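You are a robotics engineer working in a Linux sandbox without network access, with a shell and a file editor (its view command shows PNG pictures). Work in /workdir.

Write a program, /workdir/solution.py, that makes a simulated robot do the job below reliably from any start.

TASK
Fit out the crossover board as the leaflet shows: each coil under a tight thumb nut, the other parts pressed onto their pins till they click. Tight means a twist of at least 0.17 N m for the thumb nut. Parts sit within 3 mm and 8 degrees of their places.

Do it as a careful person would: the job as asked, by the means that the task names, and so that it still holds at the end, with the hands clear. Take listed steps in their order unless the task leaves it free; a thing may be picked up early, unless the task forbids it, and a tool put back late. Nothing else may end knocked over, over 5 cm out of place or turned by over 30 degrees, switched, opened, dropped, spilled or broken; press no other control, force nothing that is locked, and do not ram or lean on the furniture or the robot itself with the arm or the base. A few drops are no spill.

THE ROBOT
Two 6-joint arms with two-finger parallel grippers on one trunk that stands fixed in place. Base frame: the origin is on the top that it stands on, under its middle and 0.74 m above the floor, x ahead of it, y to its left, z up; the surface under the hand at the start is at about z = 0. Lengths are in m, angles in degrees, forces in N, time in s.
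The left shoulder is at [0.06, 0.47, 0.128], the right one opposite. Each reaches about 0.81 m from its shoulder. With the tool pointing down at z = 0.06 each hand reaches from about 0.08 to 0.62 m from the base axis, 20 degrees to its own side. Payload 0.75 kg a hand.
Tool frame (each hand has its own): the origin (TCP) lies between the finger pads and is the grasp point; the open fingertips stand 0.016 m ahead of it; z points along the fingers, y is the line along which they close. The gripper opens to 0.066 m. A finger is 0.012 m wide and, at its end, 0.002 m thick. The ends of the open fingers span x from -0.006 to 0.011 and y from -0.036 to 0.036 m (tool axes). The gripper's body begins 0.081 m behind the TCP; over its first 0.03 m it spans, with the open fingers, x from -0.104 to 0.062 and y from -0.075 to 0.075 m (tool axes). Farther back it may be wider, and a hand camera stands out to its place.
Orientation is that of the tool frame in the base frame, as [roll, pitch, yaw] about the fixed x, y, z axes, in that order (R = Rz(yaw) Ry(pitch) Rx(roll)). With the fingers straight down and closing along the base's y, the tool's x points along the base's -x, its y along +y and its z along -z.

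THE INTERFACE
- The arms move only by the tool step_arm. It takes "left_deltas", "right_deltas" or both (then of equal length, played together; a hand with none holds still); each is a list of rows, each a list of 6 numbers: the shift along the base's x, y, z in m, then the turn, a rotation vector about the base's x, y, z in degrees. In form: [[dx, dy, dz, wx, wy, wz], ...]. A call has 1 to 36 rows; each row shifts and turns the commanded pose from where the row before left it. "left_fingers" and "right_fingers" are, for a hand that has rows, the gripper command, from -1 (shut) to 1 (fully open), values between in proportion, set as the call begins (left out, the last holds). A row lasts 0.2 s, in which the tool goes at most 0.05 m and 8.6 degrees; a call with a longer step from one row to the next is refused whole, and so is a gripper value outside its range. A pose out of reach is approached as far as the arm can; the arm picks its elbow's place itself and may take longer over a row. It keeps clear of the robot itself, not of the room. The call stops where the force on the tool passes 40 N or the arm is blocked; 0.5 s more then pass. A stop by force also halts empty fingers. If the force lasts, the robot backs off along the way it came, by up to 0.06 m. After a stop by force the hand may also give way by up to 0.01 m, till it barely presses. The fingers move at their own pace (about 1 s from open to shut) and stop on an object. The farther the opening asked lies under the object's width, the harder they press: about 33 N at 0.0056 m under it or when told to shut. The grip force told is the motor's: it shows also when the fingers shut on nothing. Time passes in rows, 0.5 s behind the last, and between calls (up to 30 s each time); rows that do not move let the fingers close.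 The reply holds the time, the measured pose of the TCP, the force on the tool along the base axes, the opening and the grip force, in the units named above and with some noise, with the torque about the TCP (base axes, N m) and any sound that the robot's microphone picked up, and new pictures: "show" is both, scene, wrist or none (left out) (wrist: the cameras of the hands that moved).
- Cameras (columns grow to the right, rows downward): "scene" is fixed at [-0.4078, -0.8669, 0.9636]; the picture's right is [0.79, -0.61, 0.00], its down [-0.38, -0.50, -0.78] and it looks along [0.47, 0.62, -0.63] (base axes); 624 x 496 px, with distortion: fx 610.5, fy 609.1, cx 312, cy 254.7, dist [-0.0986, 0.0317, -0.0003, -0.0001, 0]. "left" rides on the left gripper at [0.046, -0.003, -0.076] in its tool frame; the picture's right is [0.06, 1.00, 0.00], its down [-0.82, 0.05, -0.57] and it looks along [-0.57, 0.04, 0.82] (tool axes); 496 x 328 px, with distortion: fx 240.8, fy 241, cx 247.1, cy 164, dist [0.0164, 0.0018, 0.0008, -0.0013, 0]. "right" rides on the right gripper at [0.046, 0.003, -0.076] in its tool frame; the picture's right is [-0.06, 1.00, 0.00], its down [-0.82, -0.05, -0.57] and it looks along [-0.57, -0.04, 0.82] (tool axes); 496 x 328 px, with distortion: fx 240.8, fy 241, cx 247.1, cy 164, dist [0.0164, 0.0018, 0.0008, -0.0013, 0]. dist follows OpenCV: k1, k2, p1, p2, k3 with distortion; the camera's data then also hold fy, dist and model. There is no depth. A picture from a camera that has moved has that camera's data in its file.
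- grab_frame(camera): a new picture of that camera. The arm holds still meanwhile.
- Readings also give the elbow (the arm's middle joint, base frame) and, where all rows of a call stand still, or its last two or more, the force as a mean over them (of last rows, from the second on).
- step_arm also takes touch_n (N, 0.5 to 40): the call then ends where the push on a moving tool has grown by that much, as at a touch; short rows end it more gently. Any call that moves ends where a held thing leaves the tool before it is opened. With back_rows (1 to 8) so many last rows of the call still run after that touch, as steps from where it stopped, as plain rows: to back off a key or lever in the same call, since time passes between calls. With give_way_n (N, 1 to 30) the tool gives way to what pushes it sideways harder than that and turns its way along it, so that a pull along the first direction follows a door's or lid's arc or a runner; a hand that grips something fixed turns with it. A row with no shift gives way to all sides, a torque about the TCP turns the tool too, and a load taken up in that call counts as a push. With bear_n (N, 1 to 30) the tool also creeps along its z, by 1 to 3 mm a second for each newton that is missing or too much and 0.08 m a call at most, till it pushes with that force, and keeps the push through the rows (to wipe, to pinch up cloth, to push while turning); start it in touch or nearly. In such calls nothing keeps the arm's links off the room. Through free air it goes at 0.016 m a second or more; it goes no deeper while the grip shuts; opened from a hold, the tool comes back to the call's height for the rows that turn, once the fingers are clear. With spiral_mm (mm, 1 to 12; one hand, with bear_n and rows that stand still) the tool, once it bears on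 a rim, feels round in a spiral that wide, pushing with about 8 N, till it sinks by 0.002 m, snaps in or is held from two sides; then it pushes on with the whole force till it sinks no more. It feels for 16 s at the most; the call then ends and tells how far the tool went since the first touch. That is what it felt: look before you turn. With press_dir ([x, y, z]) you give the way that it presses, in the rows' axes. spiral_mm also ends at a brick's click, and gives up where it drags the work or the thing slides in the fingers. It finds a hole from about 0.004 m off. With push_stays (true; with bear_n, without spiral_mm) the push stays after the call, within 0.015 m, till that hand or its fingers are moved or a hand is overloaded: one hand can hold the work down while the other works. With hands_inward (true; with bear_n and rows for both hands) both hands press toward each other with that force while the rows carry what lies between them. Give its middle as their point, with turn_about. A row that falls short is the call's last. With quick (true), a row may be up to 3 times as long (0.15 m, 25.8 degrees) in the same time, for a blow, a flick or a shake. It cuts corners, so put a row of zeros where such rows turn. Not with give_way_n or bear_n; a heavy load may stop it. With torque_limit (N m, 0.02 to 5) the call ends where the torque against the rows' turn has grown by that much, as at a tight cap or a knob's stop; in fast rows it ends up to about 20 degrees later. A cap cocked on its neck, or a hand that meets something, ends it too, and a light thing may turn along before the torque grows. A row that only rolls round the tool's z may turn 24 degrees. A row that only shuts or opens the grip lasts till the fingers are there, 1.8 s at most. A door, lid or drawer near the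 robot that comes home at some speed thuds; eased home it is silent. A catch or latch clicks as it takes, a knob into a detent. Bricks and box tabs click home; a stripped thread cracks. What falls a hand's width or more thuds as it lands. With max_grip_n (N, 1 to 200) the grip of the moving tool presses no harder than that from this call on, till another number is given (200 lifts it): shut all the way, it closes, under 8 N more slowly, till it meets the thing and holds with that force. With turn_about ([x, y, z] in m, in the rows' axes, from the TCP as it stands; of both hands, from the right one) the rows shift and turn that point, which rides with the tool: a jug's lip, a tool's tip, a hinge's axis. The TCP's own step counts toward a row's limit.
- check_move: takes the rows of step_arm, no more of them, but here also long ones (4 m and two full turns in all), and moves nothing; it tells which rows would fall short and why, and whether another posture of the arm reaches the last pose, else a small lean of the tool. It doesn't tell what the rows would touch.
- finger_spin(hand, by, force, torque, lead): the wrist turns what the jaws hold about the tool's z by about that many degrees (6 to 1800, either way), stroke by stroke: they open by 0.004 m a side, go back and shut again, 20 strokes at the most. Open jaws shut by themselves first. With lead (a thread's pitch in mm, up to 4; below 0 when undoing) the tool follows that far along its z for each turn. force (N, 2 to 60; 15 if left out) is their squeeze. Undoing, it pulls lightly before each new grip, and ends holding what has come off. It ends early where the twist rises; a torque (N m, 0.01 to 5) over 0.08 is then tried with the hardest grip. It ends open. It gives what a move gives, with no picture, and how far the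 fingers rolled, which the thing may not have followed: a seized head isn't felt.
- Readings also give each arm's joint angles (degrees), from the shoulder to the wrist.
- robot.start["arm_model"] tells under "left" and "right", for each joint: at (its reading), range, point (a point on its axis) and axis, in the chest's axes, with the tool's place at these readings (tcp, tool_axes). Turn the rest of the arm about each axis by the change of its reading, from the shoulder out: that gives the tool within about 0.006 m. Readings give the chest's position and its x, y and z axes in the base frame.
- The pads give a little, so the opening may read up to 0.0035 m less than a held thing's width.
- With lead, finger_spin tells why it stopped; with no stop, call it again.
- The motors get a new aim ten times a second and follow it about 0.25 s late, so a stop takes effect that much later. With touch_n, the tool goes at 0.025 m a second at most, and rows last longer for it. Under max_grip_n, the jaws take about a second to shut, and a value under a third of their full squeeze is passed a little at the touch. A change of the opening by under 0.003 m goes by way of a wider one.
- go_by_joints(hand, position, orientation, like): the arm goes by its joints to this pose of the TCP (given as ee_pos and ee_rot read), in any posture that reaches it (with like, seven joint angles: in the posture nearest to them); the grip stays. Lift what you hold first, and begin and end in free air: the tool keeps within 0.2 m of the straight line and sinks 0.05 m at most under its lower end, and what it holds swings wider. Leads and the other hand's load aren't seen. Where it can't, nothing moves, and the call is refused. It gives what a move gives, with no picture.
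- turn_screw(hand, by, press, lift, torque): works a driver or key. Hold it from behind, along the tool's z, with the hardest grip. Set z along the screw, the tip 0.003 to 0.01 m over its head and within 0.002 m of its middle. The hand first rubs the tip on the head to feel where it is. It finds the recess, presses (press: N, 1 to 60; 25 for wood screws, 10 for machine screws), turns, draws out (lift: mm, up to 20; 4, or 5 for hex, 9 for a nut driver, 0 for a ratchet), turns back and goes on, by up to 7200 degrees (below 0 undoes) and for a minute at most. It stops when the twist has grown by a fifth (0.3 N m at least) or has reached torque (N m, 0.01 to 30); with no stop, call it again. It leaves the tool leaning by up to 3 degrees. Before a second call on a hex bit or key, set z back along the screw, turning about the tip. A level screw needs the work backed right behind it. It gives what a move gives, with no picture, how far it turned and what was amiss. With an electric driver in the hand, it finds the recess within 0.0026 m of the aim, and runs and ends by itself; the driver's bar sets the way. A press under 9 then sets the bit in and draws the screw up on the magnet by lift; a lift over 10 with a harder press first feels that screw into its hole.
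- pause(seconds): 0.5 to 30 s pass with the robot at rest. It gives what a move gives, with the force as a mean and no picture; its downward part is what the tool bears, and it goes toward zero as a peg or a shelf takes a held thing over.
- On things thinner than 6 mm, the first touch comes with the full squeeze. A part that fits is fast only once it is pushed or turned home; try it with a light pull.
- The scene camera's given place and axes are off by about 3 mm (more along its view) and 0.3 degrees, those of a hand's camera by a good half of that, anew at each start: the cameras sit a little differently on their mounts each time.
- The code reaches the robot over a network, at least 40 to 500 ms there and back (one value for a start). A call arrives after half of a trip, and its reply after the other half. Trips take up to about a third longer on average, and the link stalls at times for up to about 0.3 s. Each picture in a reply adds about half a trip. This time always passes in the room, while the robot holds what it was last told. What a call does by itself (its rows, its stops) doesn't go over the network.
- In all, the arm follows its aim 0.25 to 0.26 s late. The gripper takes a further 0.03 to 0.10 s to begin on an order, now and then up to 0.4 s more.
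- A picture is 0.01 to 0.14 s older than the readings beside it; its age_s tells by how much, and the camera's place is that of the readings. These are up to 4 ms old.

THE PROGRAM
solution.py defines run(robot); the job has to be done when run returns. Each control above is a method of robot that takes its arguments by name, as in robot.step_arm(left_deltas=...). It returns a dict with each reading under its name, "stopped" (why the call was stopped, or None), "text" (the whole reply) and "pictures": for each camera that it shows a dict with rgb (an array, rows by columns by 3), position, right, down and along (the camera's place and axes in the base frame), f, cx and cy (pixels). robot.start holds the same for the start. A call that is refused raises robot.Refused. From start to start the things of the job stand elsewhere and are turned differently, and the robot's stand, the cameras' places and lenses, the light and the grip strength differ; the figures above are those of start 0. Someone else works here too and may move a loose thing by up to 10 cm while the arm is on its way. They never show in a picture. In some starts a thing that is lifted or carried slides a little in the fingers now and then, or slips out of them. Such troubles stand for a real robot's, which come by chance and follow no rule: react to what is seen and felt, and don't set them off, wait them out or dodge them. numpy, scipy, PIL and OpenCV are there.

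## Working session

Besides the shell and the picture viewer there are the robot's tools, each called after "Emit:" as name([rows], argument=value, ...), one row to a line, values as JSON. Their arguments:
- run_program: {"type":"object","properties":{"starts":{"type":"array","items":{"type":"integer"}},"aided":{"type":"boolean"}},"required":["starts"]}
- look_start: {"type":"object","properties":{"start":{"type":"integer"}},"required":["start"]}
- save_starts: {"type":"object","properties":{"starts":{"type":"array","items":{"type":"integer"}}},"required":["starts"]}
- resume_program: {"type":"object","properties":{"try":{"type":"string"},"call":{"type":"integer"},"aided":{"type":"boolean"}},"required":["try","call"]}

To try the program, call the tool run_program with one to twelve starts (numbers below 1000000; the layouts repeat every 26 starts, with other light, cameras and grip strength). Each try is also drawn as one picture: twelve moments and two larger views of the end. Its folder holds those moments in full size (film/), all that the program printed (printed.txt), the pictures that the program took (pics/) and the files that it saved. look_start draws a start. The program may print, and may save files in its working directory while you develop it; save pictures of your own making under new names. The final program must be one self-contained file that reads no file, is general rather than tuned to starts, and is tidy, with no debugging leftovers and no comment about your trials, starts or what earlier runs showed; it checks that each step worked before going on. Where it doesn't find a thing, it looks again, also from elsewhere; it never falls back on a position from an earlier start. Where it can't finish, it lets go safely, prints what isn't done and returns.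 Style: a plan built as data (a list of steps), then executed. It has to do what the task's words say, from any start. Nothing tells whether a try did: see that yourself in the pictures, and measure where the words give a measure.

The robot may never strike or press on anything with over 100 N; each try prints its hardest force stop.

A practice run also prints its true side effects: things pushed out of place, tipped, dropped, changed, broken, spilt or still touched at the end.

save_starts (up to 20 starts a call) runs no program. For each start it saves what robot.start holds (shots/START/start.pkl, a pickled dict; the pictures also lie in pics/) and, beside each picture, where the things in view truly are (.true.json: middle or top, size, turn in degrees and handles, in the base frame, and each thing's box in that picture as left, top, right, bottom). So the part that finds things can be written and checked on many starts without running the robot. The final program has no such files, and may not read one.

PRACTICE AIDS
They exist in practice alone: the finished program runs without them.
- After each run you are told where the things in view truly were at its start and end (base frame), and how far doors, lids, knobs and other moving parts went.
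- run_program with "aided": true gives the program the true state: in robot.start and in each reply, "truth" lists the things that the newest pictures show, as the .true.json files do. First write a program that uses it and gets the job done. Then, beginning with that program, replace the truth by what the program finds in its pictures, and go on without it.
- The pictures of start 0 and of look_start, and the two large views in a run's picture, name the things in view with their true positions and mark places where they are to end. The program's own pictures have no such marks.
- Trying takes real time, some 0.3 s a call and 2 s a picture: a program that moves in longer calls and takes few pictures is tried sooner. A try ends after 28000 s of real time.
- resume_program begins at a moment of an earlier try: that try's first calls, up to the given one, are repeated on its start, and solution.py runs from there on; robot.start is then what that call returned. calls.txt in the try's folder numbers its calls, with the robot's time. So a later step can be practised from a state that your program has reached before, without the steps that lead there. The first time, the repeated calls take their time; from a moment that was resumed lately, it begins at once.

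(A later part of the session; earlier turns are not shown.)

```bash
cd /workdir; cat src/e_find.py src/f_bench.py src/g_plan.py
```

```text
# ---------------------------------------------------------------- finding things

EDGE_CONTRAST = 0.05
LEAFLET_WIDTH = 0.42
# The least and the most redness, blueness and brightness of each colour: see View.tints.
COLOURS = {"table": ((-0.05, -0.04, -0.9), (0.04, 0.05, 0.6)), "black": ((-0.05, -0.18, -4.0), (0.2, 0.05, -0.55)),
           "copper": ((0.35, -0.9, -1.7), (0.8, -0.3, 0.1)), "brass": ((0.19, -0.7, -1.0), (0.42, -0.28, 0.7)),
           "grey": ((0.07, -0.14, -0.8), (0.17, -0.06, 0.3)), "white": ((0.1, -0.2, -0.4), (0.2, -0.09, 0.8)),
           "metal": ((0.04, -0.17, -2.0), (0.18, -0.04, 0.9)), "red": ((0.55, -0.28, -1.5), (1.7, 0.0, 0.3)),
           "orange": ((0.45, -1.25, -0.9), (0.95, -0.4, 0.4)), "yellow": ((0.15, -1.8, -1.0), (0.4, -0.75, 0.5)),
           "blue": ((-0.55, 0.2, -1.6), (-0.12, 0.65, -0.1)), "green": ((-1.0, -0.7, -1.8), (-0.03, -0.13, 0.5)),
           "glare": ((0.09, -0.4, 0.35), (0.25, -0.05, 2.0))}
SHINY = ["brass", "metal", "white"]


def likeness(view, pixels, colours):
    """How well the pixels have these colours, from 0 to 1."""
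    low, high = np.moveaxis([COLOURS[colour] for colour in colours], 1, 0)
    tints = view.sample(view.tints, pixels)
    return np.clip(1 - (np.maximum(low - tints, tints - high) / (0.04, 0.04, 0.2)).max(-1), 0, 1)


def contrast(view, pixels, normals):
    """How sharply the colour changes across the edges at these pixels, less its change along them."""
    slopes = view.sample(view.slopes, pixels)
    across = normals[..., :1] * slopes[..., :3] + normals[..., 1:] * slopes[..., 3:]
    along = normals[..., 1:] * slopes[..., :3] - normals[..., :1] * slopes[..., 3:]
    return norm(across, axis=-1) - norm(along, axis=-1)


def fit_shape(shape, guess, views, spread, reaches=(4, 3, 2, 1.5)):
    """The pose near the guess that lays the shape's edges on those in the views.

    The spread is that of a shift and a turn in the outer axes, about the shape's middle.
    """
    middle = pose(shape.middle)
    change = np.zeros(6)

    def placed(c):
        return moved(guess @ middle, c[:3], c[3:]) @ inv(middle)

    for reach in reaches:
        frame, matches = placed(change), []
        offsets = np.arange(-reach - 0.5, reach + 0.6, 0.5)
        for view in views:
            points, tangents, rim = shape.outline(frame, view)
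            pixels, normals = view.normals(transform(frame, points), tangents @ frame[:3, :3].T)
            strength = contrast(view, pixels[:, None] + offsets[:, None] * normals[:, None], normals[:, None])
            offset, best, good = peaks(strength * (1 - 0.4 * (offsets / reach) ** 2 * (reach > 2)), offsets)
            weight = np.clip(strength[np.arange(len(best)), best] / EDGE_CONTRAST - 0.3, 0, 1) * np.where(rim, 1, 0.6)
            matches.append((view, points, pixels + offset[:, None] * normals, normals * (weight * good)[:, None]))

        def errors(c):
            return np.concatenate([((view.project(transform(placed(c), points)) - found) * normals).sum(1)
                                   for view, points, found, normals in matches])

        change, _ = fit_pose(errors, change, spread, reach / 3, rounds=2)
    return placed(change)


def share(values, weights, seen):
    """The weighted mean of each row of values, in which those that aren't seen count little, and as zero."""
    return (values * weights * seen).sum(-1) / ((weights * np.where(seen, 1, 0.2)).sum(-1) + 1e-6)


def support(shape, frame, view, shifts=np.zeros((1, 3)), slack=1.0):
    """For each shift of the shape: the shares of its edges and of its colours that the view bears out."""
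    points, tangents, rim = shape.outline(frame, view)
    points = transform(frame, points)
    normals = view.normals(points, tangents @ frame[:3, :3].T)[1]
    pixels = view.project(points + shifts[:, None])
    strength = np.max([contrast(view, pixels + d * normals, normals) for d in (-slack, 0, slack)], 0)
    edges = share(np.clip(strength / EDGE_CONTRAST, 0, 1), np.where(rim, 1, 0.3), view.sees(pixels))
    spots, colours, weights = shape.faces(frame, view)
    pixels = view.project(transform(frame, spots) + shifts[:, None])
    glare = np.maximum(view.sample(view.smooth, pixels)[..., 0] > 235, likeness(view, pixels, ["glare"]))
    matches = np.maximum(likeness(view, pixels, colours), 0.8 * glare * np.isin(colours, SHINY))
    return edges, share(matches, weights, view.sees(pixels))


def level_grid(middle, reach, cell):
    """Points of a level grid about the middle, in rows along x."""
    xs, ys = (np.arange(-round(r / cell), round(r / cell) + 1) * cell for r in np.broadcast_to(reach, 2))
    return np.stack([*np.meshgrid(xs, ys), np.zeros((len(ys), len(xs)))], -1) + middle


def views_of(views, points):
    """The four nearest views that show most of the points."""
    shown = {view: view.sees(view.project(points)).mean() for view in views}
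    return sorted((view for view in views if shown[view] > 0.5),
                  key=lambda view: norm(view.camera[:3, 3] - points.mean(0)) / shown[view] ** 3)[:4]


def spots_of_things(views, grid, allowed):
    """The places on the grid, best first, where the views agree that something covers the table or the board."""
    total, count = -0.1, 0.1
    for view in views:
        pixels = view.project(grid + 0.01 * UP)
        weight = view.sees(pixels) * np.clip((0.3 / norm(grid - view.camera[:3, 3], axis=-1)) ** 2, 0, 1)
        bare = np.maximum(likeness(view, pixels, ["table"]), likeness(view, pixels, ["green"]))
        total += weight * np.log(1 - 0.85 * bare)
        count += weight
    covered = (np.clip(np.exp(total / count) - 0.4, 0, 1) * allowed).astype(np.float32)
    cell = grid[0, 1, 0] - grid[0, 0, 0]
    blurred = sum(cv2.GaussianBlur(covered, (0, 0), width / cell) for width in (5 * MM, 11 * MM))
    tops = (blurred == cv2.dilate(blurred, np.ones((2 * round(0.01 / cell) + 1,) * 2))) & (blurred > 0.15)
    return grid[tops][np.argsort(-blurred[tops])]


def find_at(shape, views, spot, stances, loose=False):
    """The best pose of the shape near a spot on a level face, and its score up to 1.

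    It starts from the best of some stances. Only a loose fit changes their tilt and their height.
    """
    views = views_of(views, transform(pose(spot) @ stances[0], 1.2 * shape.points[::5]))
    shifts = level_grid(0, 12.5 * MM, 2.5 * MM).reshape(-1, 3)
    starts = []
    for stance in stances if views else ():
        frame = pose(spot) @ stance
        slack = max(1.0, 0.8 * MM * views[0].lens[0, 0] / norm(views[0].camera[:3, 3] - spot))
        edges, colours = np.mean([support(shape, frame, view, shifts, slack) for view in views[:2 + loose]], 0)
        if not starts and colours.max() < (0.15 if loose else 0.3):
            break
        starts.append(((edges + colours).max(), moved(frame, shifts[(edges + colours).argmax()])))
    spread = np.r_[np.array([4, 4, 3 if loose else 0.3]) * MM, np.array([8 if loose else 0.01] * 2 + [8]) * DEG]
    results = [(0.0, None)]
    for _, frame in sorted(starts, key=lambda start: -start[0])[:2 + loose]:
        frame = fit_shape(shape, frame, views, spread, (6, 4, 3, 2, 1.5)[not loose:])
        edges, colours = np.mean([support(shape, frame, view) for view in views], 0)[:, 0]
        results.append((edges * (0.3 + 0.7 * colours), frame))
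    return max(results, key=lambda result: result[0])


def marked(kind, frame, view):
    """How much the view speaks for (above 0) or against the dark line at the part's lower end."""
    points, tangents, faces = np.moveaxis(kind.marks @ frame[:3, :3].T, 1, 0)
    points = points + frame[:3, 3]
    pixels, normals = view.normals(points, tangents)
    seen = view.sees(pixels) & ((faces * unit(view.camera[:3, 3] - points)).sum(1) > 0.7)
    across = view.sample(view.tints, pixels + np.arange(-4, 4.1, 0.5)[:, None, None] * normals)[..., 2]
    darkness = (np.minimum(across[:-8], across[8:]) - across[4:-4]).max(0)
    return ((np.clip(darkness / 0.04, 0, 1) - 0.35) * seen).mean()


def holed(kind, frame, view):
    """How much the view speaks for (above 0) or against two holes in the part's underside."""
    if unit(view.camera[:3, 3] - frame[:3, 3]) @ -frame[:3, 2] < 0.4:
        return 0.0
    middle_line = level_grid(0, (0.43 * kind.size[0], 0.7 * MM), 0.7 * MM)
    brightness = view.sample(view.tints, view.project(transform(frame, middle_line)))[..., 2].max(0)
    darkness = np.median(brightness) - max(half.min() for half in np.array_split(brightness, 2))
    return np.clip(darkness / 0.4, 0, 1) - 0.5


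def find_fallen(kind, views, spot):
    """The pose of a part that may lie in any way near the spot, from close views, or None."""
    shape = kind.shape
    finds = [find_at(shape, views, spot, kind.stances(tilt), loose=True) for tilt in kind.rests]
    finds = [(score, frame) for score, frame in finds if score > 0.55]
    if not finds:
        return None
    if kind.marks is not None:
        finds += [(score, frame @ pose(2 * shape.middle, (np.pi, 0, 0))) for score, frame in finds]
        finds = [(score + np.mean([marked(kind, frame, view) + kind.is_box * holed(kind, frame, view) for view in views]) / 2,
                  frame) for score, frame in finds]
    frame = fit_shape(shape, max(finds, key=lambda find: find[0])[1], views, np.array([3 * MM] * 3 + [3 * DEG] * 3))
    frame = kind.squared(frame)
    if abs(frame[2, :3]).max() > np.cos(15 * DEG):
        frame = levelled(frame @ pose(shape.middle)) @ pose(-shape.middle)
    gap = shape.heights(frame)[0] - spot[2]
    return frame if gap > 3.5 * MM else raised(frame, -gap)


def find_leaflet(views, grid):
    """The middle of the leaflet's lower edge, with x pointing behind it: the bare table ends there."""
    bare = np.max([likeness(view, pixels, ["table"]) * view.sees(pixels)
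                   for view, pixels in ((view, view.project(grid)) for view in views)], 0).astype(np.float32)
    cell = grid[0, 1, 0] - grid[0, 0, 0]
    best = (-np.inf, None)
    for yaw in np.arange(-25, 25.1, 1) * DEG:
        x, y, _ = np.moveaxis(transform(standing(0, 0, 0, -yaw), level_grid(0, (0.15, 0.27), cell)), 2, 0)
        near = (abs(x) < 0.03) & (abs(y) < LEAFLET_WIDTH / 2 + 0.03)
        under = near & (x > 0) & (abs(y) < LEAFLET_WIDTH / 2)
        pattern = (near.astype(np.float32) - 2 * under) / near.sum()
        score = cv2.filter2D(2 * bare - 1, -1, pattern.astype(np.float32), borderType=cv2.BORDER_CONSTANT)
        _, top, _, (column, row) = cv2.minMaxLoc(score, (grid[..., 0] > 0.41).astype(np.uint8))
        if top > best[0]:
            best = (top, standing(*grid[row, column], yaw))
    return best[1] if best[0] > 0.6 else None


# ---------------------------------------------------------------- the bench

TIP = 17 * MM           # from the TCP to the fingertips
PAD = 2 * MM            # the middle of the pads along the tool's x
CRUISE = 0.117          # the TCP's height on its way
STUDS = {"L1": 42, "L2": 36, "L3": 30}
TABLE_MIDDLE, TABLE_REACH = np.array([0.335, 0, 0]), np.array([0.385, 0.58])
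FINGER_HULL = np.array([(x, y, 17 - up) for up in range(0, 67, 6)
                        for x in (-1.5 - 0.37 * up, 4, 9 + 0.19 * up) for y in (0, 2 + 0.49 * up)]) * MM
BODY_RING = [(-105, 0), (-105, 20), (-80, 40), (-55, 60), (-30, 77), (0, 77), (30, 77), (58, 54), (62, 0)]
BODY_HULL = np.array([(x, side * y, z) for side in (-1, 1) for x, y, z in (
    *((x, y, z) for z in (-81, -110, -150) for x, y in BODY_RING),
    *((x, y, z) for y in (0, 24) for x, z in ((63, -64), (78, -83), (85, -110), (85, -150))),
    *((x, y, z) for z in (-200, -240) for x, y in ((-50, 0), (0, 50), (50, 0))))]) * MM


@dataclass(eq=False)
class Part:
    name: str
    frame: np.ndarray
    is_sure: bool = True    # it is known which way up it is
    has_strayed: bool = False
    place: str = None       # where it has been fitted

    @property
    def kind(self):
        return KINDS[self.name]

    @property
    def middle(self):
        return transform(self.frame, self.kind.size[2] / 2 * UP)


def solid(size, low, high):
    return Shape(Prism(size, low, high), step=1.0)


class Bench:
    """Where everything is, as far as it has been seen."""

    def __init__(self, arms):
        self.board = self.leaflet = None
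        self.parts = []
        self.fixtures = [(solid((104,), 0, 55), pose()), (solid((80,), 0, 100), pose()),
                         (solid((50,), 0, 600), pose((0, 0, 0.09), (0, -18 * DEG, 0)))]
        for arm in arms:
            foot = pose(arm.shoulder * (1, 1, 0))
            self.fixtures += [(solid((215,), 0, 25), foot), (solid((140,), 0, 80), foot), (solid((120,), 0, 160), foot)]

    def set_board(self, board):
        self.board = board
        self.fixtures += [(solid((310, 180), -22, 0), board), (solid((356, 26), -22, -15), board)]
        self.fixtures += [(solid((6,), 0, height), self.place(name)) for name, height in STUDS.items()]

    def set_leaflet(self, leaflet):
        self.leaflet = leaflet
        self.fixtures.append((solid((330, 430), -450, 0), leaflet @ pose(turn=(0, -60 * DEG, 0)) @ pose((0.16, 0, 0))))

    def place(self, name):
        return self.board @ pose(np.array([*PRINT[name][:2], 0]) * MM)

    def level(self, points):
        """The height of the board or the table under the points."""
        return BOARD_TOP * (abs(transform(inv(self.board), points)[..., :2]) < BOARD_SIZE / 2).all(-1)

    def grid(self, middle, reach, cell):
        """Points on the table and the board, and at which of them a part's middle could be."""
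        grid = level_grid(middle * (1, 1, 0), reach, cell)
        grid[..., 2] = self.level(grid)
        room = np.min([shape.distance(transform(inv(frame), grid + 9 * MM * UP)) for shape, frame in self.fixtures], 0)
        return grid, (room > 3 * MM) & (abs(grid - TABLE_MIDDLE)[..., :2] < TABLE_REACH).all(-1)

    def room(self, points, but=None):
        """How far the points are from everything but the table and one part."""
        low, high = points.min(0) - 0.06, points.max(0) + 0.06
        near = [(part.kind.shape, part.frame) for part in self.parts
                if part is not but and (low < part.middle).all() and (part.middle < high).all()]
        return np.min([shape.distance(transform(inv(frame), points)) for shape, frame in self.fixtures + near], 0)

    def clearance(self, tool, opening, but=None):
        """The least distance of the gripper from everything but one part."""
        hull = transform(tool, np.vstack([BODY_HULL] + [on_finger(FINGER_HULL, side, opening) for side in (-1, 1)]))
        return min(self.room(hull, but).min(), 3 * hull[:, 2].min())

    def hides(self, points, eye):
        """Which of the points are behind something."""
        things = self.fixtures + [(part.kind.shape, part.frame) for part in self.parts]
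        return np.any([shape.hides(transform(inv(frame), points), transform(inv(frame), eye)) for shape, frame in things], 0)

    def identify(self, views, spots, wanted, strays):
        """Adds the parts at the spots, at most as many of each name as are wanted. Strays may lie in any way."""
        finds, wanted = [], list(wanted)
        for spot in spots:
            clear = [view for view in views if not self.hides([spot + 12 * MM * UP], view.camera[:3, 3])[0]]
            finds += [(*find_at(KINDS[name].shape, clear, spot, KINDS[name].stances(tilt)), name)
                      for name in set(wanted) for tilt in KINDS[name].rests[:None if strays else 1]]
        for score, frame, name in sorted(finds, key=lambda find: -find[0]):
            part = Part(name, frame, not strays, strays)
            if score > 0.5 and name in wanted and all(norm((part.middle - p.middle)[:2]) > 0.018 for p in self.parts):
                self.parts.append(part)
                wanted.remove(name)


# ---------------------------------------------------------------- choosing grasps

BARE_SPOT = pose((0, -62 * MM, 0))          # on the board, where both hands reach
RELAY = 9                                   # the cost of putting a part down on its way
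TUMBLE = 40                                 # the cost of each quarter turn that it still needs then
LEANS = (0, 15, -15, 30, -30)
TIPPING_LEANS = (-40, -35, -45, 50, 55, 45)     # from each of these the hand can swing by a quarter turn


@dataclass(eq=False)
class Grasp:
    arm: Arm
    held: np.ndarray    # the part's pose in the tool's frame
    width: float
    cost: float = 0.0

    @property
    def opening(self):
        return min(self.width + 11 * MM, FULL_OPENING)

    @property
    def landing(self):
        """The part's orientation when it is put down as nearly upright as the hand can lean."""
        x, _, z = self.held[:3, 2 if abs(self.held[1, 2]) < 0.7 else 0]
        leans = np.arctan2(-x, -z) - np.array([0, 90, -90, 180, -180]) * DEG
        return pointing_down((0, 0, 0), 0, leans[abs(leans - 5 * DEG) < 53 * DEG][0]) @ self.held

    def tool(self, frame):
        return frame @ inv(self.held)


@dataclass
class Move:
    """A part taken with a grasp to a goal: its place, or a spot from which it gets there more easily."""
    cost: float
    part: Part
    grasp: Grasp
    goal: np.ndarray
    is_last: bool


def cheapest_first(options):
    return sorted((option for option in options if np.isfinite(option.cost)), key=lambda option: option.cost)


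class Planner:
    def __init__(self, arms, bench):
        self.arms, self.bench = arms, bench
        self.failed = []    # tool poses at which a grip has failed

    def cost(self, grasp, part, frame):
        """How awkward the grasp is with the part at this pose; infinite if it can't be done."""
        tool = grasp.tool(frame)
        slack = min(grasp.arm.slack(tool), grasp.arm.slack(raised(tool, 0.04)))
        if slack < 8 * MM:
            return np.inf
        room = self.bench.clearance(tool, grasp.opening, part)
        if room < 1 * MM:
            return np.inf
        failures = sum(norm((tool - other)[:3, 3]) < 5 * MM and abs(tool[:3, 1] @ other[:3, 1]) > 0.9
                       for other in self.failed)
        return (max(0, 12 - room / MM) ** 2 / 8 + max(0, 25 - slack / MM) / 3
                + abs(grasp.arm.angles(tool)[5]) / np.pi + 25 * failures)

    def grasps(self, part, frame, leans, skews=(0,)):
        """The ways to grip the part at this pose, the best first. A skew turns the fingers off its faces."""
        kind, grasps = part.kind, []
        rest = kind.shape.resting(levelled(frame))
        depth = transform(rest, kind.waist * UP)[2]
        heights = [height for height in (max(depth - 7 * MM, 1.5 * MM), 8 * MM) if height < depth + 2 * MM]
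        along = rest[:3, int(abs(rest[2, 0]) > 0.7)]
        headings = np.arctan2(along[1], along[0]) + np.arange(0, 360, 90 if kind.period or tumbles(rest) == 1 else 22.5) * DEG
        for arm, heading, skew, lean, (rank, height) in product(
                self.arms, headings, skews, leans, enumerate(heights if tumbles(rest) else kind.grips)):
            across = abs(standing(0, 0, 0, heading)[:3, 1] @ rest[:3, :3]).argmax()
            x, y, _ = transform(rest, kind.size[2] / 2 * UP if across == 2 else kind.waist * UP)
            lowest_corner = np.interp(lean, (-40, 0, 40), (-1.5 * MM, PAD * bool(kind.period), 9 * MM))
            tips = pointing_down((x, y, height), heading + skew * DEG, lean * DEG)
            grasp = Grasp(arm, inv(tips @ pose((-lowest_corner, 0, -TIP))) @ rest, kind.size[across])
            if across < 2 or lean in LEANS:
                grasp.cost = (rank + 3 * (kind.is_box and across != 1) + abs(lean) / 5 + abs(skew) / 2
                              + TUMBLE * tumbles(grasp.landing) + self.cost(grasp, part, frame))
                grasps.append(grasp)
        return cheapest_first(grasps)

    def direct(self, part, frame, place):
        """The moves that take the part from this pose straight to its place, the best first."""
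        goals = [place @ standing(0, 0, 0, yaw) for yaw in np.arange(0, 6.2, part.kind.period or 60 * DEG)]
        return cheapest_first(Move(grasp.cost + self.cost(grasp, part, goal), part, grasp, goal, True)
                              for grasp in self.grasps(part, frame, () if tumbles(frame) else (0,)) for goal in goals)

    def free_spots(self, part):
        """Some places with room to put the part down, the nearest to the board first."""
        points = self.bench.grid(self.bench.board[:3, 3], (0.24, 0.33), 0.02)[0].reshape(-1, 3)
        points = points[(points[:, 2] == 0) & (self.bench.room(points + 5 * MM * UP, part) > 0.045)]
        spots = [(self.bench.board @ BARE_SPOT)[:3, 3]]
        for point in sorted(points, key=lambda point: norm(point - spots[0])):
            if min(norm(point - spot) for spot in spots) > 0.07:
                spots.append(point)
        others = [other for other in self.bench.parts if other is not part]
        return [spot for spot in spots if all(
            norm((spot - other.middle)[:2]) > (other.kind.size[1] + part.kind.size[0]) / 2 + 0.012 for other in others)]

    def put_downs(self, part, grasp, spot):
        """The moves that put the part down on the spot."""
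        rest = part.kind.shape.resting(grasp.landing)
        goals = [standing(*spot, yaw_of(self.bench.board) + yaw) @ rest for yaw in np.arange(0, 360, 30) * DEG]
        return cheapest_first(Move(grasp.cost + self.cost(grasp, part, goal), part, grasp, goal, False) for goal in goals)

    def onward(self, part, frame, place):
        """The cost of the best move from this pose to the place or, for a fallen part, toward upright."""
        if not tumbles(frame):
            return min((move.cost for move in self.direct(part, frame, place)), default=np.inf)
        return min((grasp.cost % TUMBLE for grasp in self.grasps(part, part.kind.squared(frame), TIPPING_LEANS)
                    if tumbles(grasp.landing) < tumbles(frame)), default=np.inf)

    def relays(self, part, place):
        """The moves to free spots from which the part can go on."""
        leans = LEANS + TIPPING_LEANS * bool(tumbles(part.frame))
        grasps = self.grasps(part, part.frame, leans) or self.grasps(part, part.frame, LEANS, (-10, 10))
        moves = []
        for spot in self.free_spots(part):
            onward = {}
            for move in (move for grasp in grasps[:16] for move in self.put_downs(part, grasp, spot)):
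                yaw = yaw_of(move.goal) % part.kind.period if part.kind.period else 0
                alike = tuple(np.round([*move.goal[:3, 2], yaw * (tumbles(move.goal) != 1)], 1))
                if alike not in onward:
                    onward[alike] = self.onward(part, move.goal, place)
                move.cost += RELAY + onward[alike] + 10 * norm(spot - place[:3, 3])
                moves.append(move)
            if sum(move.cost < grasps[0].cost + 4 * RELAY for move in moves) > 30:
                break
        return moves

    def moves(self, parts, place):
        """The next moves that bring one of the parts toward the place, the best first."""
        direct = cheapest_first(move for part in parts for move in self.direct(part, part.frame, place))
        yield from (move for move in direct if move.cost < RELAY)
        yield from cheapest_first([move for move in direct if move.cost >= RELAY]
                                  + [move for part in parts for move in self.relays(part, place)])
```

Emit:
run_program(starts=[8,9,10,11,12,13,14,17,18,19,24,25], aided=true)

```text
start 8: the program ran to its end; ended at 1545 s after 666 calls; force stops 0; side effects: none; picture: runs/023_start8/film.png
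truly, at the start (base frame, m): large coil middle [0.241, 0.255, 0.014], turned -107.0 degrees; medium coil middle [0.468, 0.433, 0.011], turned -123.0 degrees; small coil middle [0.539, 0.359, 0.008], turned 143.0 degrees; thumb nut middle [0.241, 0.391, 0.007], turned -67.0 degrees; thumb nut middle [0.468, 0.184, 0.007], turned -45.0 degrees; blue capacitor middle [0.151, -0.009, 0.024], turned 161.0 degrees; black capacitor middle [0.087, -0.124, 0.018], turned 5.0 degrees; yellow capacitor middle [0.156, -0.293, 0.014], turned 68.0 degrees; red capacitor middle [0.297, -0.185, 0.012], turned 124.0 degrees; tweeter fuse middle [0.487, -0.404, 0.012], turned 173.0 degrees; cement resistor middle [0.358, -0.286, 0.017], turned 80.0 degrees; cement resistor middle [0.461, -0.082, 0.017], turned -172.0 degrees; terminal strip middle [0.255, -0.398, 0.01], turned -97.0 degrees; terminal strip middle [0.469, -0.147, 0.01], turned 171.0 degrees; leaflet middle [0.629, 0.083, 0.133], turned -90.0 degrees
truly, at the end (base frame, m): large coil middle [0.363, 0.158, 0.036], turned -78.0 degrees; medium coil middle [0.362, 0.081, 0.033], turned -171.0 degrees; small coil middle [0.363, 0.018, 0.03], turned 48.0 degrees; thumb nut middle [0.362, 0.158, 0.056], turned -136.0 degrees; thumb nut middle [0.362, 0.018, 0.044], turned -106.0 degrees; thumb nut middle [0.362, 0.082, 0.05], turned -147.0 degrees; blue capacitor middle [0.3, 0.165, 0.046], turned -90.0 degrees; black capacitor middle [0.3, 0.112, 0.04], turned -92.0 degrees; yellow capacitor middle [0.3, 0.055, 0.036], turned -90.0 degrees; red capacitor middle [0.3, -0.002, 0.034], turned 90.0 degrees; tweeter fuse middle [0.3, -0.06, 0.034], turned -90.0 degrees; cement resistor middle [0.362, -0.03, 0.039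], turned 89.0 degrees; cement resistor middle [0.362, -0.074, 0.039], turned -90.0 degrees; terminal strip middle [0.254, -0.025, 0.032], turned -91.0 degrees; terminal strip middle [0.254, 0.125, 0.032], turned -89.0 degrees
To slide on the medium coil at L2: the fingers did not get hold of it
The board is fitted out.

start 9: the program ran to its end; ended at 1871 s after 824 calls; force stops 0; side effects: none; picture: runs/023_start9/film.png
truly, at the start (base frame, m): large coil middle [0.131, 0.177, 0.014], turned -43.0 degrees; medium coil middle [0.141, 0.074, 0.011], turned -84.0 degrees; small coil middle [0.262, 0.352, 0.008], turned -29.0 degrees; thumb nut middle [0.403, 0.417, 0.007], turned 123.0 degrees; thumb nut middle [0.275, 0.262, 0.007], turned 142.0 degrees; thumb nut middle [0.364, 0.496, 0.007], turned 76.0 degrees; blue capacitor middle [0.51, -0.272, 0.024], turned 162.0 degrees; black capacitor middle [0.277, -0.402, 0.018], turned 109.0 degrees; yellow capacitor middle [0.292, -0.324, 0.014], turned 121.0 degrees; red capacitor middle [0.415, -0.385, 0.012], turned 123.0 degrees; tweeter fuse middle [0.337, -0.237, 0.012], turned 30.0 degrees; cement resistor middle [0.162, -0.067, 0.017], turned -169.0 degrees; cement resistor middle [0.321, -0.429, 0.017], turned 5.0 degrees; terminal strip middle [0.121, -0.258, 0.01], turned 30.0 degrees; terminal strip middle [0.246, -0.231, 0.01], turned 128.0 degrees; leaflet middle [0.622, 0.038, 0.133], turned -88.0 degrees
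truly, at the end (base frame, m): large coil middle [0.363, 0.107, 0.036], turned -14.0 degrees; medium coil middle [0.362, 0.031, 0.033], turned -38.0 degrees; small coil middle [0.362, -0.031, 0.03], turned -64.0 degrees; thumb nut middle [0.362, 0.108, 0.056], turned 75.0 degrees; thumb nut middle [0.362, 0.032, 0.05], turned 24.0 degrees; thumb nut middle [0.362, -0.032, 0.044], turned -35.0 degrees; blue capacitor middle [0.3, 0.115, 0.046], turned -90.0 degrees; black capacitor middle [0.3, 0.062, 0.04], turned -89.0 degrees; yellow capacitor middle [0.3, 0.005, 0.036], turned -90.0 degrees; red capacitor middle [0.3, -0.052, 0.034], turned -90.0 degrees; tweeter fuse middle [0.3, -0.11, 0.034], turned 90.0 degrees; cement resistor middle [0.362, -0.124, 0.039], turned -90.0 degrees; cement resistor middle [0.362, -0.08, 0.039], turned 89.0 degrees; terminal strip middle [0.254, 0.075, 0.032], turned -90.0 degrees; terminal strip middle [0.254, -0.075, 0.032], turned 90.0 degrees
To slide on the medium coil at L2: it was not where it had been
To press on the blue capacitor at C1: it did not click
The board is fitted out.

start 10: the program ran to its end; ended at 1395 s after 611 calls; force stops 0; side effects: none; picture: runs/023_start10/film.png
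truly, at the start (base frame, m): large coil middle [0.152, 0.237, 0.014], turned -151.0 degrees; medium coil middle [0.184, 0.36, 0.011], turned 140.0 degrees; small coil middle [0.411, 0.288, 0.008], turned -26.0 degrees; thumb nut middle [0.159, -0.008, 0.007], turned -95.0 degrees; thumb nut middle [0.355, 0.482, 0.007], turned 20.0 degrees; thumb nut middle [0.366, 0.419, 0.007], turned -1.0 degrees; blue capacitor middle [0.141, -0.058, 0.024], turned -12.0 degrees; black capacitor middle [0.608, -0.344, 0.018], turned 48.0 degrees; yellow capacitor middle [0.287, -0.232, 0.014], turned -116.0 degrees; red capacitor middle [0.343, -0.356, 0.012], turned 70.0 degrees; tweeter fuse middle [0.467, -0.22, 0.012], turned 150.0 degrees; cement resistor middle [0.284, -0.287, 0.017], turned 93.0 degrees; cement resistor middle [0.373, -0.195, 0.017], turned 101.0 degrees; terminal strip middle [0.195, -0.449, 0.01], turned -80.0 degrees; terminal strip middle [0.151, -0.172, 0.01], turned 134.0 degrees; leaflet middle [0.61, 0.021, 0.133], turned -89.0 degrees
truly, at the end (base frame, m): large coil middle [0.363, 0.108, 0.036], turned -125.0 degrees; medium coil middle [0.362, 0.032, 0.033], turned 111.0 degrees; small coil middle [0.362, -0.031, 0.03], turned -50.0 degrees; thumb nut middle [0.362, -0.032, 0.044], turned -150.0 degrees; thumb nut middle [0.362, 0.032, 0.05], turned -49.0 degrees; thumb nut middle [0.362, 0.108, 0.056], turned -44.0 degrees; blue capacitor middle [0.3, 0.115, 0.046], turned 90.0 degrees; black capacitor middle [0.3, 0.062, 0.04], turned 92.0 degrees; yellow capacitor middle [0.3, 0.005, 0.036], turned -90.0 degrees; red capacitor middle [0.3, -0.052, 0.034], turned 90.0 degrees; tweeter fuse middle [0.3, -0.11, 0.034], turned -90.0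 degrees; cement resistor middle [0.362, -0.08, 0.039], turned 90.0 degrees; cement resistor middle [0.362, -0.124, 0.039], turned 90.0 degrees; terminal strip middle [0.254, -0.075, 0.032], turned -90.0 degrees; terminal strip middle [0.254, 0.075, 0.032], turned 90.0 degrees
The board is fitted out.

start 11: the program ran to its end; ended at 1649 s after 700 calls; force stops 0; side effects: none; picture: runs/023_start11/film.png
truly, at the start (base frame, m): large coil middle [0.42, 0.091, 0.014], turned -165.0 degrees; medium coil middle [0.102, -0.002, 0.011], turned -44.0 degrees; small coil middle [0.053, 0.332, 0.008], turned 23.0 degrees; thumb nut middle [0.377, 0.208, 0.007], turned 179.0 degrees; thumb nut middle [0.355, 0.127, 0.007], turned -101.0 degrees; thumb nut middle [0.374, 0.276, 0.007], turned 132.0 degrees; blue capacitor middle [0.318, -0.303, 0.024], turned 54.0 degrees; black capacitor middle [0.254, -0.388, 0.018], turned -142.0 degrees; yellow capacitor middle [0.307, -0.374, 0.014], turned -66.0 degrees; red capacitor middle [0.136, -0.199, 0.012], turned 162.0 degrees; tweeter fuse middle [0.45, -0.322, 0.012], turned -1.0 degrees; cement resistor middle [0.194, -0.42, 0.017], turned 83.0 degrees; cement resistor middle [0.202, -0.31, 0.017], turned 119.0 degrees; terminal strip middle [0.152, -0.26, 0.01], turned -127.0 degrees; terminal strip middle [0.216, -0.49, 0.01], turned -49.0 degrees; leaflet middle [0.578, -0.067, 0.133], turned -91.0 degrees
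truly, at the end (base frame, m): large coil middle [0.312, 0.058, 0.036], turned 171.0 degrees; medium coil middle [0.312, -0.017, 0.033], turned -18.0 degrees; small coil middle [0.312, -0.082, 0.03], turned 111.0 degrees; thumb nut middle [0.312, 0.058, 0.056], turned 131.0 degrees; thumb nut middle [0.312, -0.018, 0.05], turned -149.0 degrees; thumb nut middle [0.312, -0.082, 0.044], turned 74.0 degrees; blue capacitor middle [0.25, 0.065, 0.046], turned -91.0 degrees; black capacitor middle [0.25, 0.012, 0.04], turned -90.0 degrees; yellow capacitor middle [0.25, -0.045, 0.036], turned 90.0 degrees; red capacitor middle [0.25, -0.102, 0.034], turned 90.0 degrees; tweeter fuse middle [0.25, -0.16, 0.034], turned 90.0 degrees; cement resistor middle [0.312, -0.174, 0.039], turned -90.0 degrees; cement resistor middle [0.312, -0.13, 0.039], turned 90.0 degrees; terminal strip middle [0.204, 0.025, 0.032], turned -90.0 degrees; terminal strip middle [0.204, -0.125, 0.032], turned 89.0 degrees
To slide on the large coil at L1: it was not where it had been
The board is fitted out.

start 12: the program ran to its end; ended at 1485 s after 624 calls; force stops 0; side effects: none; picture: runs/023_start12/film.png
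truly, at the start (base frame, m): large coil middle [0.312, 0.386, 0.014], turned 132.0 degrees; medium coil middle [0.322, 0.308, 0.011], turned 180.0 degrees; small coil middle [0.446, 0.476, 0.008], turned 103.0 degrees; thumb nut middle [0.131, 0.22, 0.007], turned -171.0 degrees; thumb nut middle [0.111, 0.004, 0.007], turned -121.0 degrees; thumb nut middle [0.456, 0.344, 0.007], turned -139.0 degrees; blue capacitor middle [0.318, -0.247, 0.024], turned -20.0 degrees; black capacitor middle [0.479, -0.275, 0.018], turned -97.0 degrees; yellow capacitor middle [0.051, -0.247, 0.014], turned -139.0 degrees; red capacitor middle [0.407, -0.011, 0.012], turned 129.0 degrees; tweeter fuse middle [0.439, -0.241, 0.012], turned -51.0 degrees; cement resistor middle [0.333, -0.195, 0.017], turned -93.0 degrees; cement resistor middle [0.151, -0.337, 0.017], turned -108.0 degrees; terminal strip middle [0.403, -0.291, 0.01], turned 29.0 degrees; terminal strip middle [0.229, -0.248, 0.01], turned -123.0 degrees; leaflet middle [0.569, 0.05, 0.133], turned -90.0 degrees
truly, at the end (base frame, m): large coil middle [0.312, 0.157, 0.036], turned 100.0 degrees; medium coil middle [0.312, 0.081, 0.033], turned 150.0 degrees; small coil middle [0.312, 0.017, 0.03], turned 11.0 degrees; thumb nut middle [0.312, 0.082, 0.05], turned -161.0 degrees; thumb nut middle [0.312, 0.018, 0.044], turned -138.0 degrees; thumb nut middle [0.312, 0.158, 0.056], turned 161.0 degrees; blue capacitor middle [0.25, 0.165, 0.046], turned 88.0 degrees; black capacitor middle [0.25, 0.112, 0.04], turned 89.0 degrees; yellow capacitor middle [0.25, 0.055, 0.036], turned -90.0 degrees; red capacitor middle [0.25, -0.002, 0.034], turned 90.0 degrees; tweeter fuse middle [0.25, -0.06, 0.034],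 turned 90.0 degrees; cement resistor middle [0.312, -0.03, 0.039], turned -90.0 degrees; cement resistor middle [0.312, -0.074, 0.039], turned -91.0 degrees; terminal strip middle [0.204, 0.125, 0.032], turned 90.0 degrees; terminal strip middle [0.204, -0.025, 0.032], turned -90.0 degrees
The board is fitted out.

start 13: the program ran to its end; ended at 1441 s after 628 calls; force stops 0; side effects: none; picture: runs/023_start13/film.png
truly, at the start (base frame, m): large coil middle [0.464, -0.06, 0.014], turned 49.0 degrees; medium coil middle [0.446, 0.126, 0.011], turned 23.0 degrees; small coil middle [0.232, 0.449, 0.008], turned -53.0 degrees; thumb nut middle [0.101, 0.147, 0.007], turned -48.0 degrees; thumb nut middle [0.436, 0.341, 0.007], turned 105.0 degrees; thumb nut middle [0.454, 0.275, 0.007], turned -27.0 degrees; blue capacitor middle [0.37, -0.34, 0.024], turned -31.0 degrees; black capacitor middle [0.52, -0.258, 0.018], turned -72.0 degrees; yellow capacitor middle [0.36, -0.262, 0.014], turned 155.0 degrees; red capacitor middle [0.156, -0.261, 0.012], turned -111.0 degrees; tweeter fuse middle [0.128, -0.044, 0.012], turned -58.0 degrees; cement resistor middle [0.471, -0.14, 0.017], turned 74.0 degrees; cement resistor middle [0.466, -0.21, 0.017], turned 20.0 degrees; terminal strip middle [0.427, -0.403, 0.01], turned 10.0 degrees; terminal strip middle [0.221, -0.416, 0.01], turned 167.0 degrees; leaflet middle [0.615, -0.014, 0.133], turned -90.0 degrees
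truly, at the end (base frame, m): large coil middle [0.363, 0.107, 0.036], turned 77.0 degrees; medium coil middle [0.363, 0.031, 0.033], turned -60.0 degrees; small coil middle [0.362, -0.032, 0.03], turned -146.0 degrees; thumb nut middle [0.362, -0.032, 0.044], turned -42.0 degrees; thumb nut middle [0.362, 0.032, 0.05], turned 43.0 degrees; thumb nut middle [0.362, 0.108, 0.056], turned -138.0 degrees; blue capacitor middle [0.3, 0.115, 0.046], turned -90.0 degrees; black capacitor middle [0.3, 0.062, 0.04], turned -89.0 degrees; yellow capacitor middle [0.3, 0.005, 0.036], turned -90.0 degrees; red capacitor middle [0.3, -0.052, 0.034], turned -90.0 degrees; tweeter fuse middle [0.3, -0.11, 0.034], turned -90.0 degrees; cement resistor middle [0.362, -0.124, 0.039], turned 90.0 degrees; cement resistor middle [0.362, -0.08, 0.039], turned 91.0 degrees; terminal strip middle [0.254, 0.075, 0.032], turned 90.0 degrees; terminal strip middle [0.254, -0.075, 0.032], turned -91.0 degrees; screw block middle [0.24, 0.815, 0.009], turned -90.0 degrees
The board is fitted out.

start 14: the program ran to its end; ended at 1694 s after 690 calls; force stops 0; side effects: none; picture: runs/023_start14/film.png
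truly, at the start (base frame, m): large coil middle [0.105, 0.03, 0.014], turned 174.0 degrees; medium coil middle [0.4, 0.289, 0.011], turned -66.0 degrees; small coil middle [0.175, 0.194, 0.008], turned 112.0 degrees; thumb nut middle [0.282, 0.226, 0.007], turned 117.0 degrees; thumb nut middle [0.319, 0.285, 0.007], turned -97.0 degrees; thumb nut middle [0.399, 0.351, 0.007], turned -51.0 degrees; blue capacitor middle [0.137, -0.095, 0.024], turned -179.0 degrees; black capacitor middle [0.428, -0.44, 0.018], turned 26.0 degrees; yellow capacitor middle [0.39, -0.331, 0.014], turned 15.0 degrees; red capacitor middle [0.145, -0.187, 0.012], turned -85.0 degrees; tweeter fuse middle [0.225, -0.292, 0.012], turned -157.0 degrees; cement resistor middle [0.293, -0.452, 0.017], turned -106.0 degrees; cement resistor middle [0.355, -0.259, 0.017], turned 136.0 degrees; terminal strip middle [0.424, -0.247, 0.01], turned -38.0 degrees; terminal strip middle [0.442, -0.192, 0.01], turned -81.0 degrees; leaflet middle [0.589, 0.039, 0.133], turned -86.0 degrees
truly, at the end (base frame, m): large coil middle [0.362, 0.109, 0.036], turned 143.0 degrees; medium coil middle [0.363, 0.031, 0.033], turned -96.0 degrees; small coil middle [0.363, -0.032, 0.03], turned 84.0 degrees; thumb nut middle [0.362, -0.032, 0.044], turned 0.0 degrees; thumb nut middle [0.362, 0.032, 0.05], turned -107.0 degrees; thumb nut middle [0.362, 0.108, 0.056], turned -108.0 degrees; blue capacitor middle [0.3, 0.115, 0.046], turned -89.0 degrees; black capacitor middle [0.3, 0.062, 0.04], turned 87.0 degrees; yellow capacitor middle [0.3, 0.005, 0.036], turned 90.0 degrees; red capacitor middle [0.3, -0.052, 0.034], turned -90.0 degrees; tweeter fuse middle [0.3, -0.11, 0.034], turned -90.0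 degrees; cement resistor middle [0.362, -0.08, 0.039], turned -91.0 degrees; cement resistor middle [0.362, -0.124, 0.039], turned -90.0 degrees; terminal strip middle [0.254, -0.075, 0.032], turned 90.0 degrees; terminal strip middle [0.254, 0.075, 0.032], turned -90.0 degrees; screw block middle [0.24, 0.815, 0.009], turned -90.0 degrees
The board is fitted out.

start 17: the program ran to its end; ended at 1684 s after 671 calls; force stops 0; side effects: none; picture: runs/023_start17/film.png
truly, at the start (base frame, m): large coil middle [0.452, 0.325, 0.014], turned 106.0 degrees; medium coil middle [0.457, 0.227, 0.011], turned -2.0 degrees; small coil middle [0.48, 0.447, 0.008], turned -84.0 degrees; thumb nut middle [0.471, -0.005, 0.007], turned -46.0 degrees; thumb nut middle [0.289, 0.359, 0.007], turned -123.0 degrees; thumb nut middle [0.207, 0.142, 0.007], turned -32.0 degrees; blue capacitor middle [0.14, -0.122, 0.024], turned 8.0 degrees; black capacitor middle [0.47, -0.07, 0.018], turned 122.0 degrees; yellow capacitor middle [0.406, -0.151, 0.014], turned -150.0 degrees; red capacitor middle [0.088, -0.169, 0.012], turned -58.0 degrees; tweeter fuse middle [0.205, -0.414, 0.012], turned 167.0 degrees; cement resistor middle [0.324, -0.403, 0.017], turned 46.0 degrees; cement resistor middle [0.267, -0.201, 0.017], turned -41.0 degrees; terminal strip middle [0.267, -0.271, 0.01], turned -70.0 degrees; terminal strip middle [0.471, -0.241, 0.01], turned -160.0 degrees; leaflet middle [0.62, -0.012, 0.133], turned -88.0 degrees
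truly, at the end (base frame, m): large coil middle [0.362, 0.158, 0.036], turned 74.0 degrees; medium coil middle [0.362, 0.082, 0.033], turned -30.0 degrees; small coil middle [0.361, 0.018, 0.03], turned -126.0 degrees; thumb nut middle [0.362, 0.018, 0.044], turned -95.0 degrees; thumb nut middle [0.362, 0.158, 0.056], turned -179.0 degrees; thumb nut middle [0.362, 0.082, 0.05], turned -102.0 degrees; blue capacitor middle [0.3, 0.165, 0.046], turned -91.0 degrees; black capacitor middle [0.3, 0.112, 0.04], turned 90.0 degrees; yellow capacitor middle [0.3, 0.055, 0.036], turned -89.0 degrees; red capacitor middle [0.3, -0.002, 0.034], turned -90.0 degrees; tweeter fuse middle [0.3, -0.06, 0.034], turned 90.0 degrees; cement resistor middle [0.362, -0.03, 0.039], turned 90.0 degrees; cement resistor middle [0.362, -0.074, 0.039], turned -90.0 degrees; terminal strip middle [0.254, -0.025, 0.032], turned -90.0 degrees; terminal strip middle [0.254, 0.125, 0.032], turned -90.0 degrees
The board is fitted out.

start 18: the program ran to its end; ended at 1400 s after 588 calls; force stops 0; side effects: none; picture: runs/023_start18/film.png
truly, at the start (base frame, m): large coil middle [0.323, 0.204, 0.014], turned 159.0 degrees; medium coil middle [0.409, 0.173, 0.011], turned 120.0 degrees; small coil middle [0.422, 0.242, 0.008], turned -75.0 degrees; thumb nut middle [0.435, 0.047, 0.007], turned -115.0 degrees; thumb nut middle [0.403, -0.086, 0.007], turned -92.0 degrees; thumb nut middle [0.399, 0.301, 0.007], turned 67.0 degrees; blue capacitor middle [0.05, -0.09, 0.024], turned -1.0 degrees; black capacitor middle [0.218, -0.372, 0.018], turned 133.0 degrees; yellow capacitor middle [0.139, -0.138, 0.014], turned -82.0 degrees; red capacitor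 middle [0.116, -0.019, 0.012], turned 19.0 degrees; tweeter fuse middle [0.137, -0.205, 0.012], turned 94.0 degrees; cement resistor middle [0.237, -0.293, 0.017], turned 149.0 degrees; cement resistor middle [0.438, -0.164, 0.017], turned -128.0 degrees; terminal strip middle [0.462, -0.311, 0.01], turned -111.0 degrees; terminal strip middle [0.401, -0.251, 0.01], turned 65.0 degrees; leaflet middle [0.57, -0.035, 0.133], turned -90.0 degrees
truly, at the end (base frame, m): large coil middle [0.313, 0.058, 0.036], turned 129.0 degrees; medium coil middle [0.313, -0.018, 0.033], turned 92.0 degrees; small coil middle [0.313, -0.081, 0.03], turned -99.0 degrees; thumb nut middle [0.312, -0.082, 0.044], turned -172.0 degrees; thumb nut middle [0.312, -0.018, 0.05], turned -102.0 degrees; thumb nut middle [0.312, 0.058, 0.056], turned 0.0 degrees; blue capacitor middle [0.25, 0.065, 0.046], turned 89.0 degrees; black capacitor middle [0.25, 0.013, 0.04], turned 89.0 degrees; yellow capacitor middle [0.25, -0.045, 0.036], turned -90.0 degrees; red capacitor middle [0.25, -0.102, 0.034], turned 90.0 degrees; tweeter fuse middle [0.25, -0.16, 0.034], turned 90.0 degrees; cement resistor middle [0.312, -0.174, 0.039], turned -90.0 degrees; cement resistor middle [0.312, -0.13, 0.039], turned -90.0 degrees; terminal strip middle [0.204, -0.125, 0.032], turned -90.0 degrees; terminal strip middle [0.204, 0.025, 0.032], turned 90.0 degrees
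The board is fitted out.

start 19: the program ran to its end; ended at 1129 s after 489 calls; force stops 0; side effects: none; picture: runs/023_start19/film.png
truly, at the start (base frame, m): large coil middle [0.085, 0.261, 0.014], turned 170.0 degrees; medium coil middle [0.359, 0.352, 0.011], turned 61.0 degrees; small coil middle [0.416, 0.279, 0.008], turned 152.0 degrees; thumb nut middle [0.156, 0.163, 0.007], turned 39.0 degrees; thumb nut middle [0.225, 0.401, 0.007], turned -73.0 degrees; thumb nut middle [0.275, 0.47, 0.007], turned 110.0 degrees; blue capacitor middle [0.238, -0.202, 0.024], turned -163.0 degrees; black capacitor middle [0.243, -0.293, 0.018], turned -79.0 degrees; yellow capacitor middle [0.417, -0.129, 0.014], turned -144.0 degrees; red capacitor middle [0.12, -0.051, 0.012], turned -91.0 degrees; tweeter fuse middle [0.365, -0.226, 0.012], turned -178.0 degrees; cement resistor middle [-0.006, -0.074, 0.017], turned 2.0 degrees; cement resistor middle [0.07, -0.312, 0.017], turned 87.0 degrees; terminal strip middle [0.303, -0.171, 0.01], turned 27.0 degrees; terminal strip middle [0.167, -0.367, 0.01], turned 99.0 degrees; leaflet middle [0.568, -0.008, 0.133], turned -91.0 degrees
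truly, at the end (base frame, m): large coil middle [0.312, 0.157, 0.036], turned -157.0 degrees; medium coil middle [0.311, 0.082, 0.033], turned 31.0 degrees; small coil middle [0.312, 0.019, 0.03], turned 13.0 degrees; thumb nut middle [0.312, 0.018, 0.044], turned -80.0 degrees; thumb nut middle [0.312, 0.082, 0.05], turned -125.0 degrees; thumb nut middle [0.312, 0.158, 0.056], turned 30.0 degrees; blue capacitor middle [0.238, -0.202, 0.024], turned -163.0 degrees; black capacitor middle [0.243, -0.293, 0.018], turned -79.0 degrees; yellow capacitor middle [0.417, -0.129, 0.014], turned -144.0 degrees; red capacitor middle [0.12, -0.051, 0.012], turned -91.0 degrees; tweeter fuse middle [0.365, -0.226, 0.012], turned -178.0 degrees; cement resistor middle [-0.006, -0.074, 0.017], turned 2.0 degrees; cement resistor middle [0.312, -0.03, 0.039], turned 90.0 degrees; terminal strip middle [0.303, -0.171, 0.01], turned 27.0 degrees
To press on the cement resistor at R2: there is no room to grip it
To press on the cement resistor at R2: it was not found
Not done: press on the cement resistor at R2; press on the black capacitor at C2; press on the blue capacitor at C1; press on the red capacitor at C4; press on the yellow capacitor at C3; press on the tweeter fuse at F1; press on the terminal strip at IN; press on the terminal strip at OUT; withdraw the hands

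start 24: the program ran to its end; ended at 1447 s after 583 calls; force stops 0; side effects: none; picture: runs/023_start24/film.png
truly, at the start (base frame, m): large coil middle [0.243, 0.378, 0.014], turned 137.0 degrees; medium coil middle [0.359, 0.313, 0.011], turned 100.0 degrees; small coil middle [0.16, 0.004, 0.008], turned -79.0 degrees; thumb nut middle [0.472, 0.412, 0.007], turned 102.0 degrees; thumb nut middle [0.455, 0.228, 0.007], turned -173.0 degrees; thumb nut middle [0.242, 0.495, 0.007], turned 138.0 degrees; blue capacitor middle [0.088, -0.213, 0.024], turned 74.0 degrees; black capacitor middle [0.094, -0.085, 0.018], turned 156.0 degrees; yellow capacitor middle [0.173, -0.122, 0.014], turned 157.0 degrees; red capacitor middle [0.291, -0.35, 0.012], turned 47.0 degrees; tweeter fuse middle [0.27, -0.21, 0.012], turned 119.0 degrees; cement resistor middle [0.235, -0.234, 0.017], turned -78.0 degrees; terminal strip middle [0.354, -0.513, 0.01], turned -7.0 degrees; terminal strip middle [0.454, -0.057, 0.01], turned -79.0 degrees; leaflet middle [0.612, -0.104, 0.133], turned -93.0 degrees
truly, at the end (base frame, m): large coil middle [0.362, 0.107, 0.036], turned 112.0 degrees; medium coil middle [0.362, 0.031, 0.033], turned 70.0 degrees; small coil middle [0.361, -0.032, 0.03], turned 163.0 degrees; thumb nut middle [0.362, 0.108, 0.056], turned 38.0 degrees; thumb nut middle [0.362, 0.032, 0.05], turned 22.0 degrees; thumb nut middle [0.362, -0.032, 0.05], turned -88.0 degrees; blue capacitor middle [0.3, 0.115, 0.046], turned 89.0 degrees; black capacitor middle [0.3, 0.062, 0.04], turned -91.0 degrees; yellow capacitor middle [0.3, 0.005, 0.036], turned 90.0 degrees; red capacitor middle [0.3, -0.052, 0.034], turned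 90.0 degrees; tweeter fuse middle [0.3, -0.11, 0.034], turned 90.0 degrees; cement resistor middle [0.362, -0.08, 0.039], turned -90.0 degrees; cement resistor middle [0.362, -0.124, 0.039], turned -89.0 degrees; terminal strip middle [0.254, 0.075, 0.032], turned 90.0 degrees; terminal strip middle [0.254, -0.075, 0.032], turned -90.0 degrees; leaflet middle [0.612, -0.104, 0.133], turned -93.0 degrees
The board is fitted out.

start 25: the program ran to its end; ended at 2070 s after 926 calls; force stops 0; side effects: none; picture: runs/023_start25/film.png
truly, at the start (base frame, m): large coil middle [0.285, 0.397, 0.014], turned 20.0 degrees; medium coil middle [0.097, 0.037, 0.011], turned 68.0 degrees; small coil middle [0.101, 0.236, 0.008], turned -153.0 degrees; thumb nut middle [0.42, 0.069, 0.007], turned 151.0 degrees; thumb nut middle [0.132, 0.134, 0.007], turned 141.0 degrees; thumb nut middle [0.465, 0.446, 0.007], turned -130.0 degrees; blue capacitor middle [0.309, -0.32, 0.024], turned -58.0 degrees; black capacitor middle [0.227, -0.287, 0.018], turned 120.0 degrees; yellow capacitor middle [0.067, -0.251, 0.014], turned 131.0 degrees; red capacitor middle [0.195, -0.162, 0.012], turned 111.0 degrees; tweeter fuse middle [0.298, -0.182, 0.012], turned -3.0 degrees; cement resistor middle [0.143, -0.152, 0.017], turned -128.0 degrees; cement resistor middle [0.207, -0.123, 0.017], turned 8.0 degrees; terminal strip middle [0.426, -0.077, 0.01], turned 122.0 degrees; terminal strip middle [0.425, -0.242, 0.01], turned 32.0 degrees; leaflet middle [0.569, 0.055, 0.133], turned -89.0 degrees
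truly, at the end (base frame, m): large coil middle [0.313, 0.157, 0.036], turned -16.0 degrees; medium coil middle [0.313, 0.082, 0.033], turned 40.0 degrees; small coil middle [0.312, 0.019, 0.03], turned -21.0 degrees; thumb nut middle [0.312, 0.018, 0.044], turned 87.0 degrees; thumb nut middle [0.312, 0.082, 0.05], turned 124.0 degrees; thumb nut middle [0.312, 0.158, 0.056], turned 166.0 degrees; blue capacitor middle [0.25, 0.165, 0.046], turned 88.0 degrees; black capacitor middle [0.25, 0.112, 0.04], turned -89.0 degrees; yellow capacitor middle [0.25, 0.055, 0.036], turned 90.0 degrees; red capacitor middle [0.25, -0.002, 0.034], turned 90.0 degrees; tweeter fuse middle [0.25, -0.06, 0.034], turned 90.0 degrees; cement resistor middle [0.312, -0.03, 0.039], turned -90.0 degrees; cement resistor middle [0.312, -0.074, 0.039], turned -90.0 degrees; terminal strip middle [0.204, -0.025, 0.032], turned 90.0 degrees; terminal strip middle [0.204, 0.125, 0.032], turned 90.0 degrees; leaflet middle [0.569, 0.055, 0.133], turned -89.0 degrees
To slide on the large coil at L1: the fingers did not get hold of it
To slide on the small coil at L3: stopped in row 8 (left hand): the held thing left the tool; the commanded pose is now the measured one
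To slide on the small coil at L3: stopped in row 1 (left hand): the held thing left the tool; the commanded pose is now the measured one
To press on the black capacitor at C2: it did not click
The board is fitted out.
```

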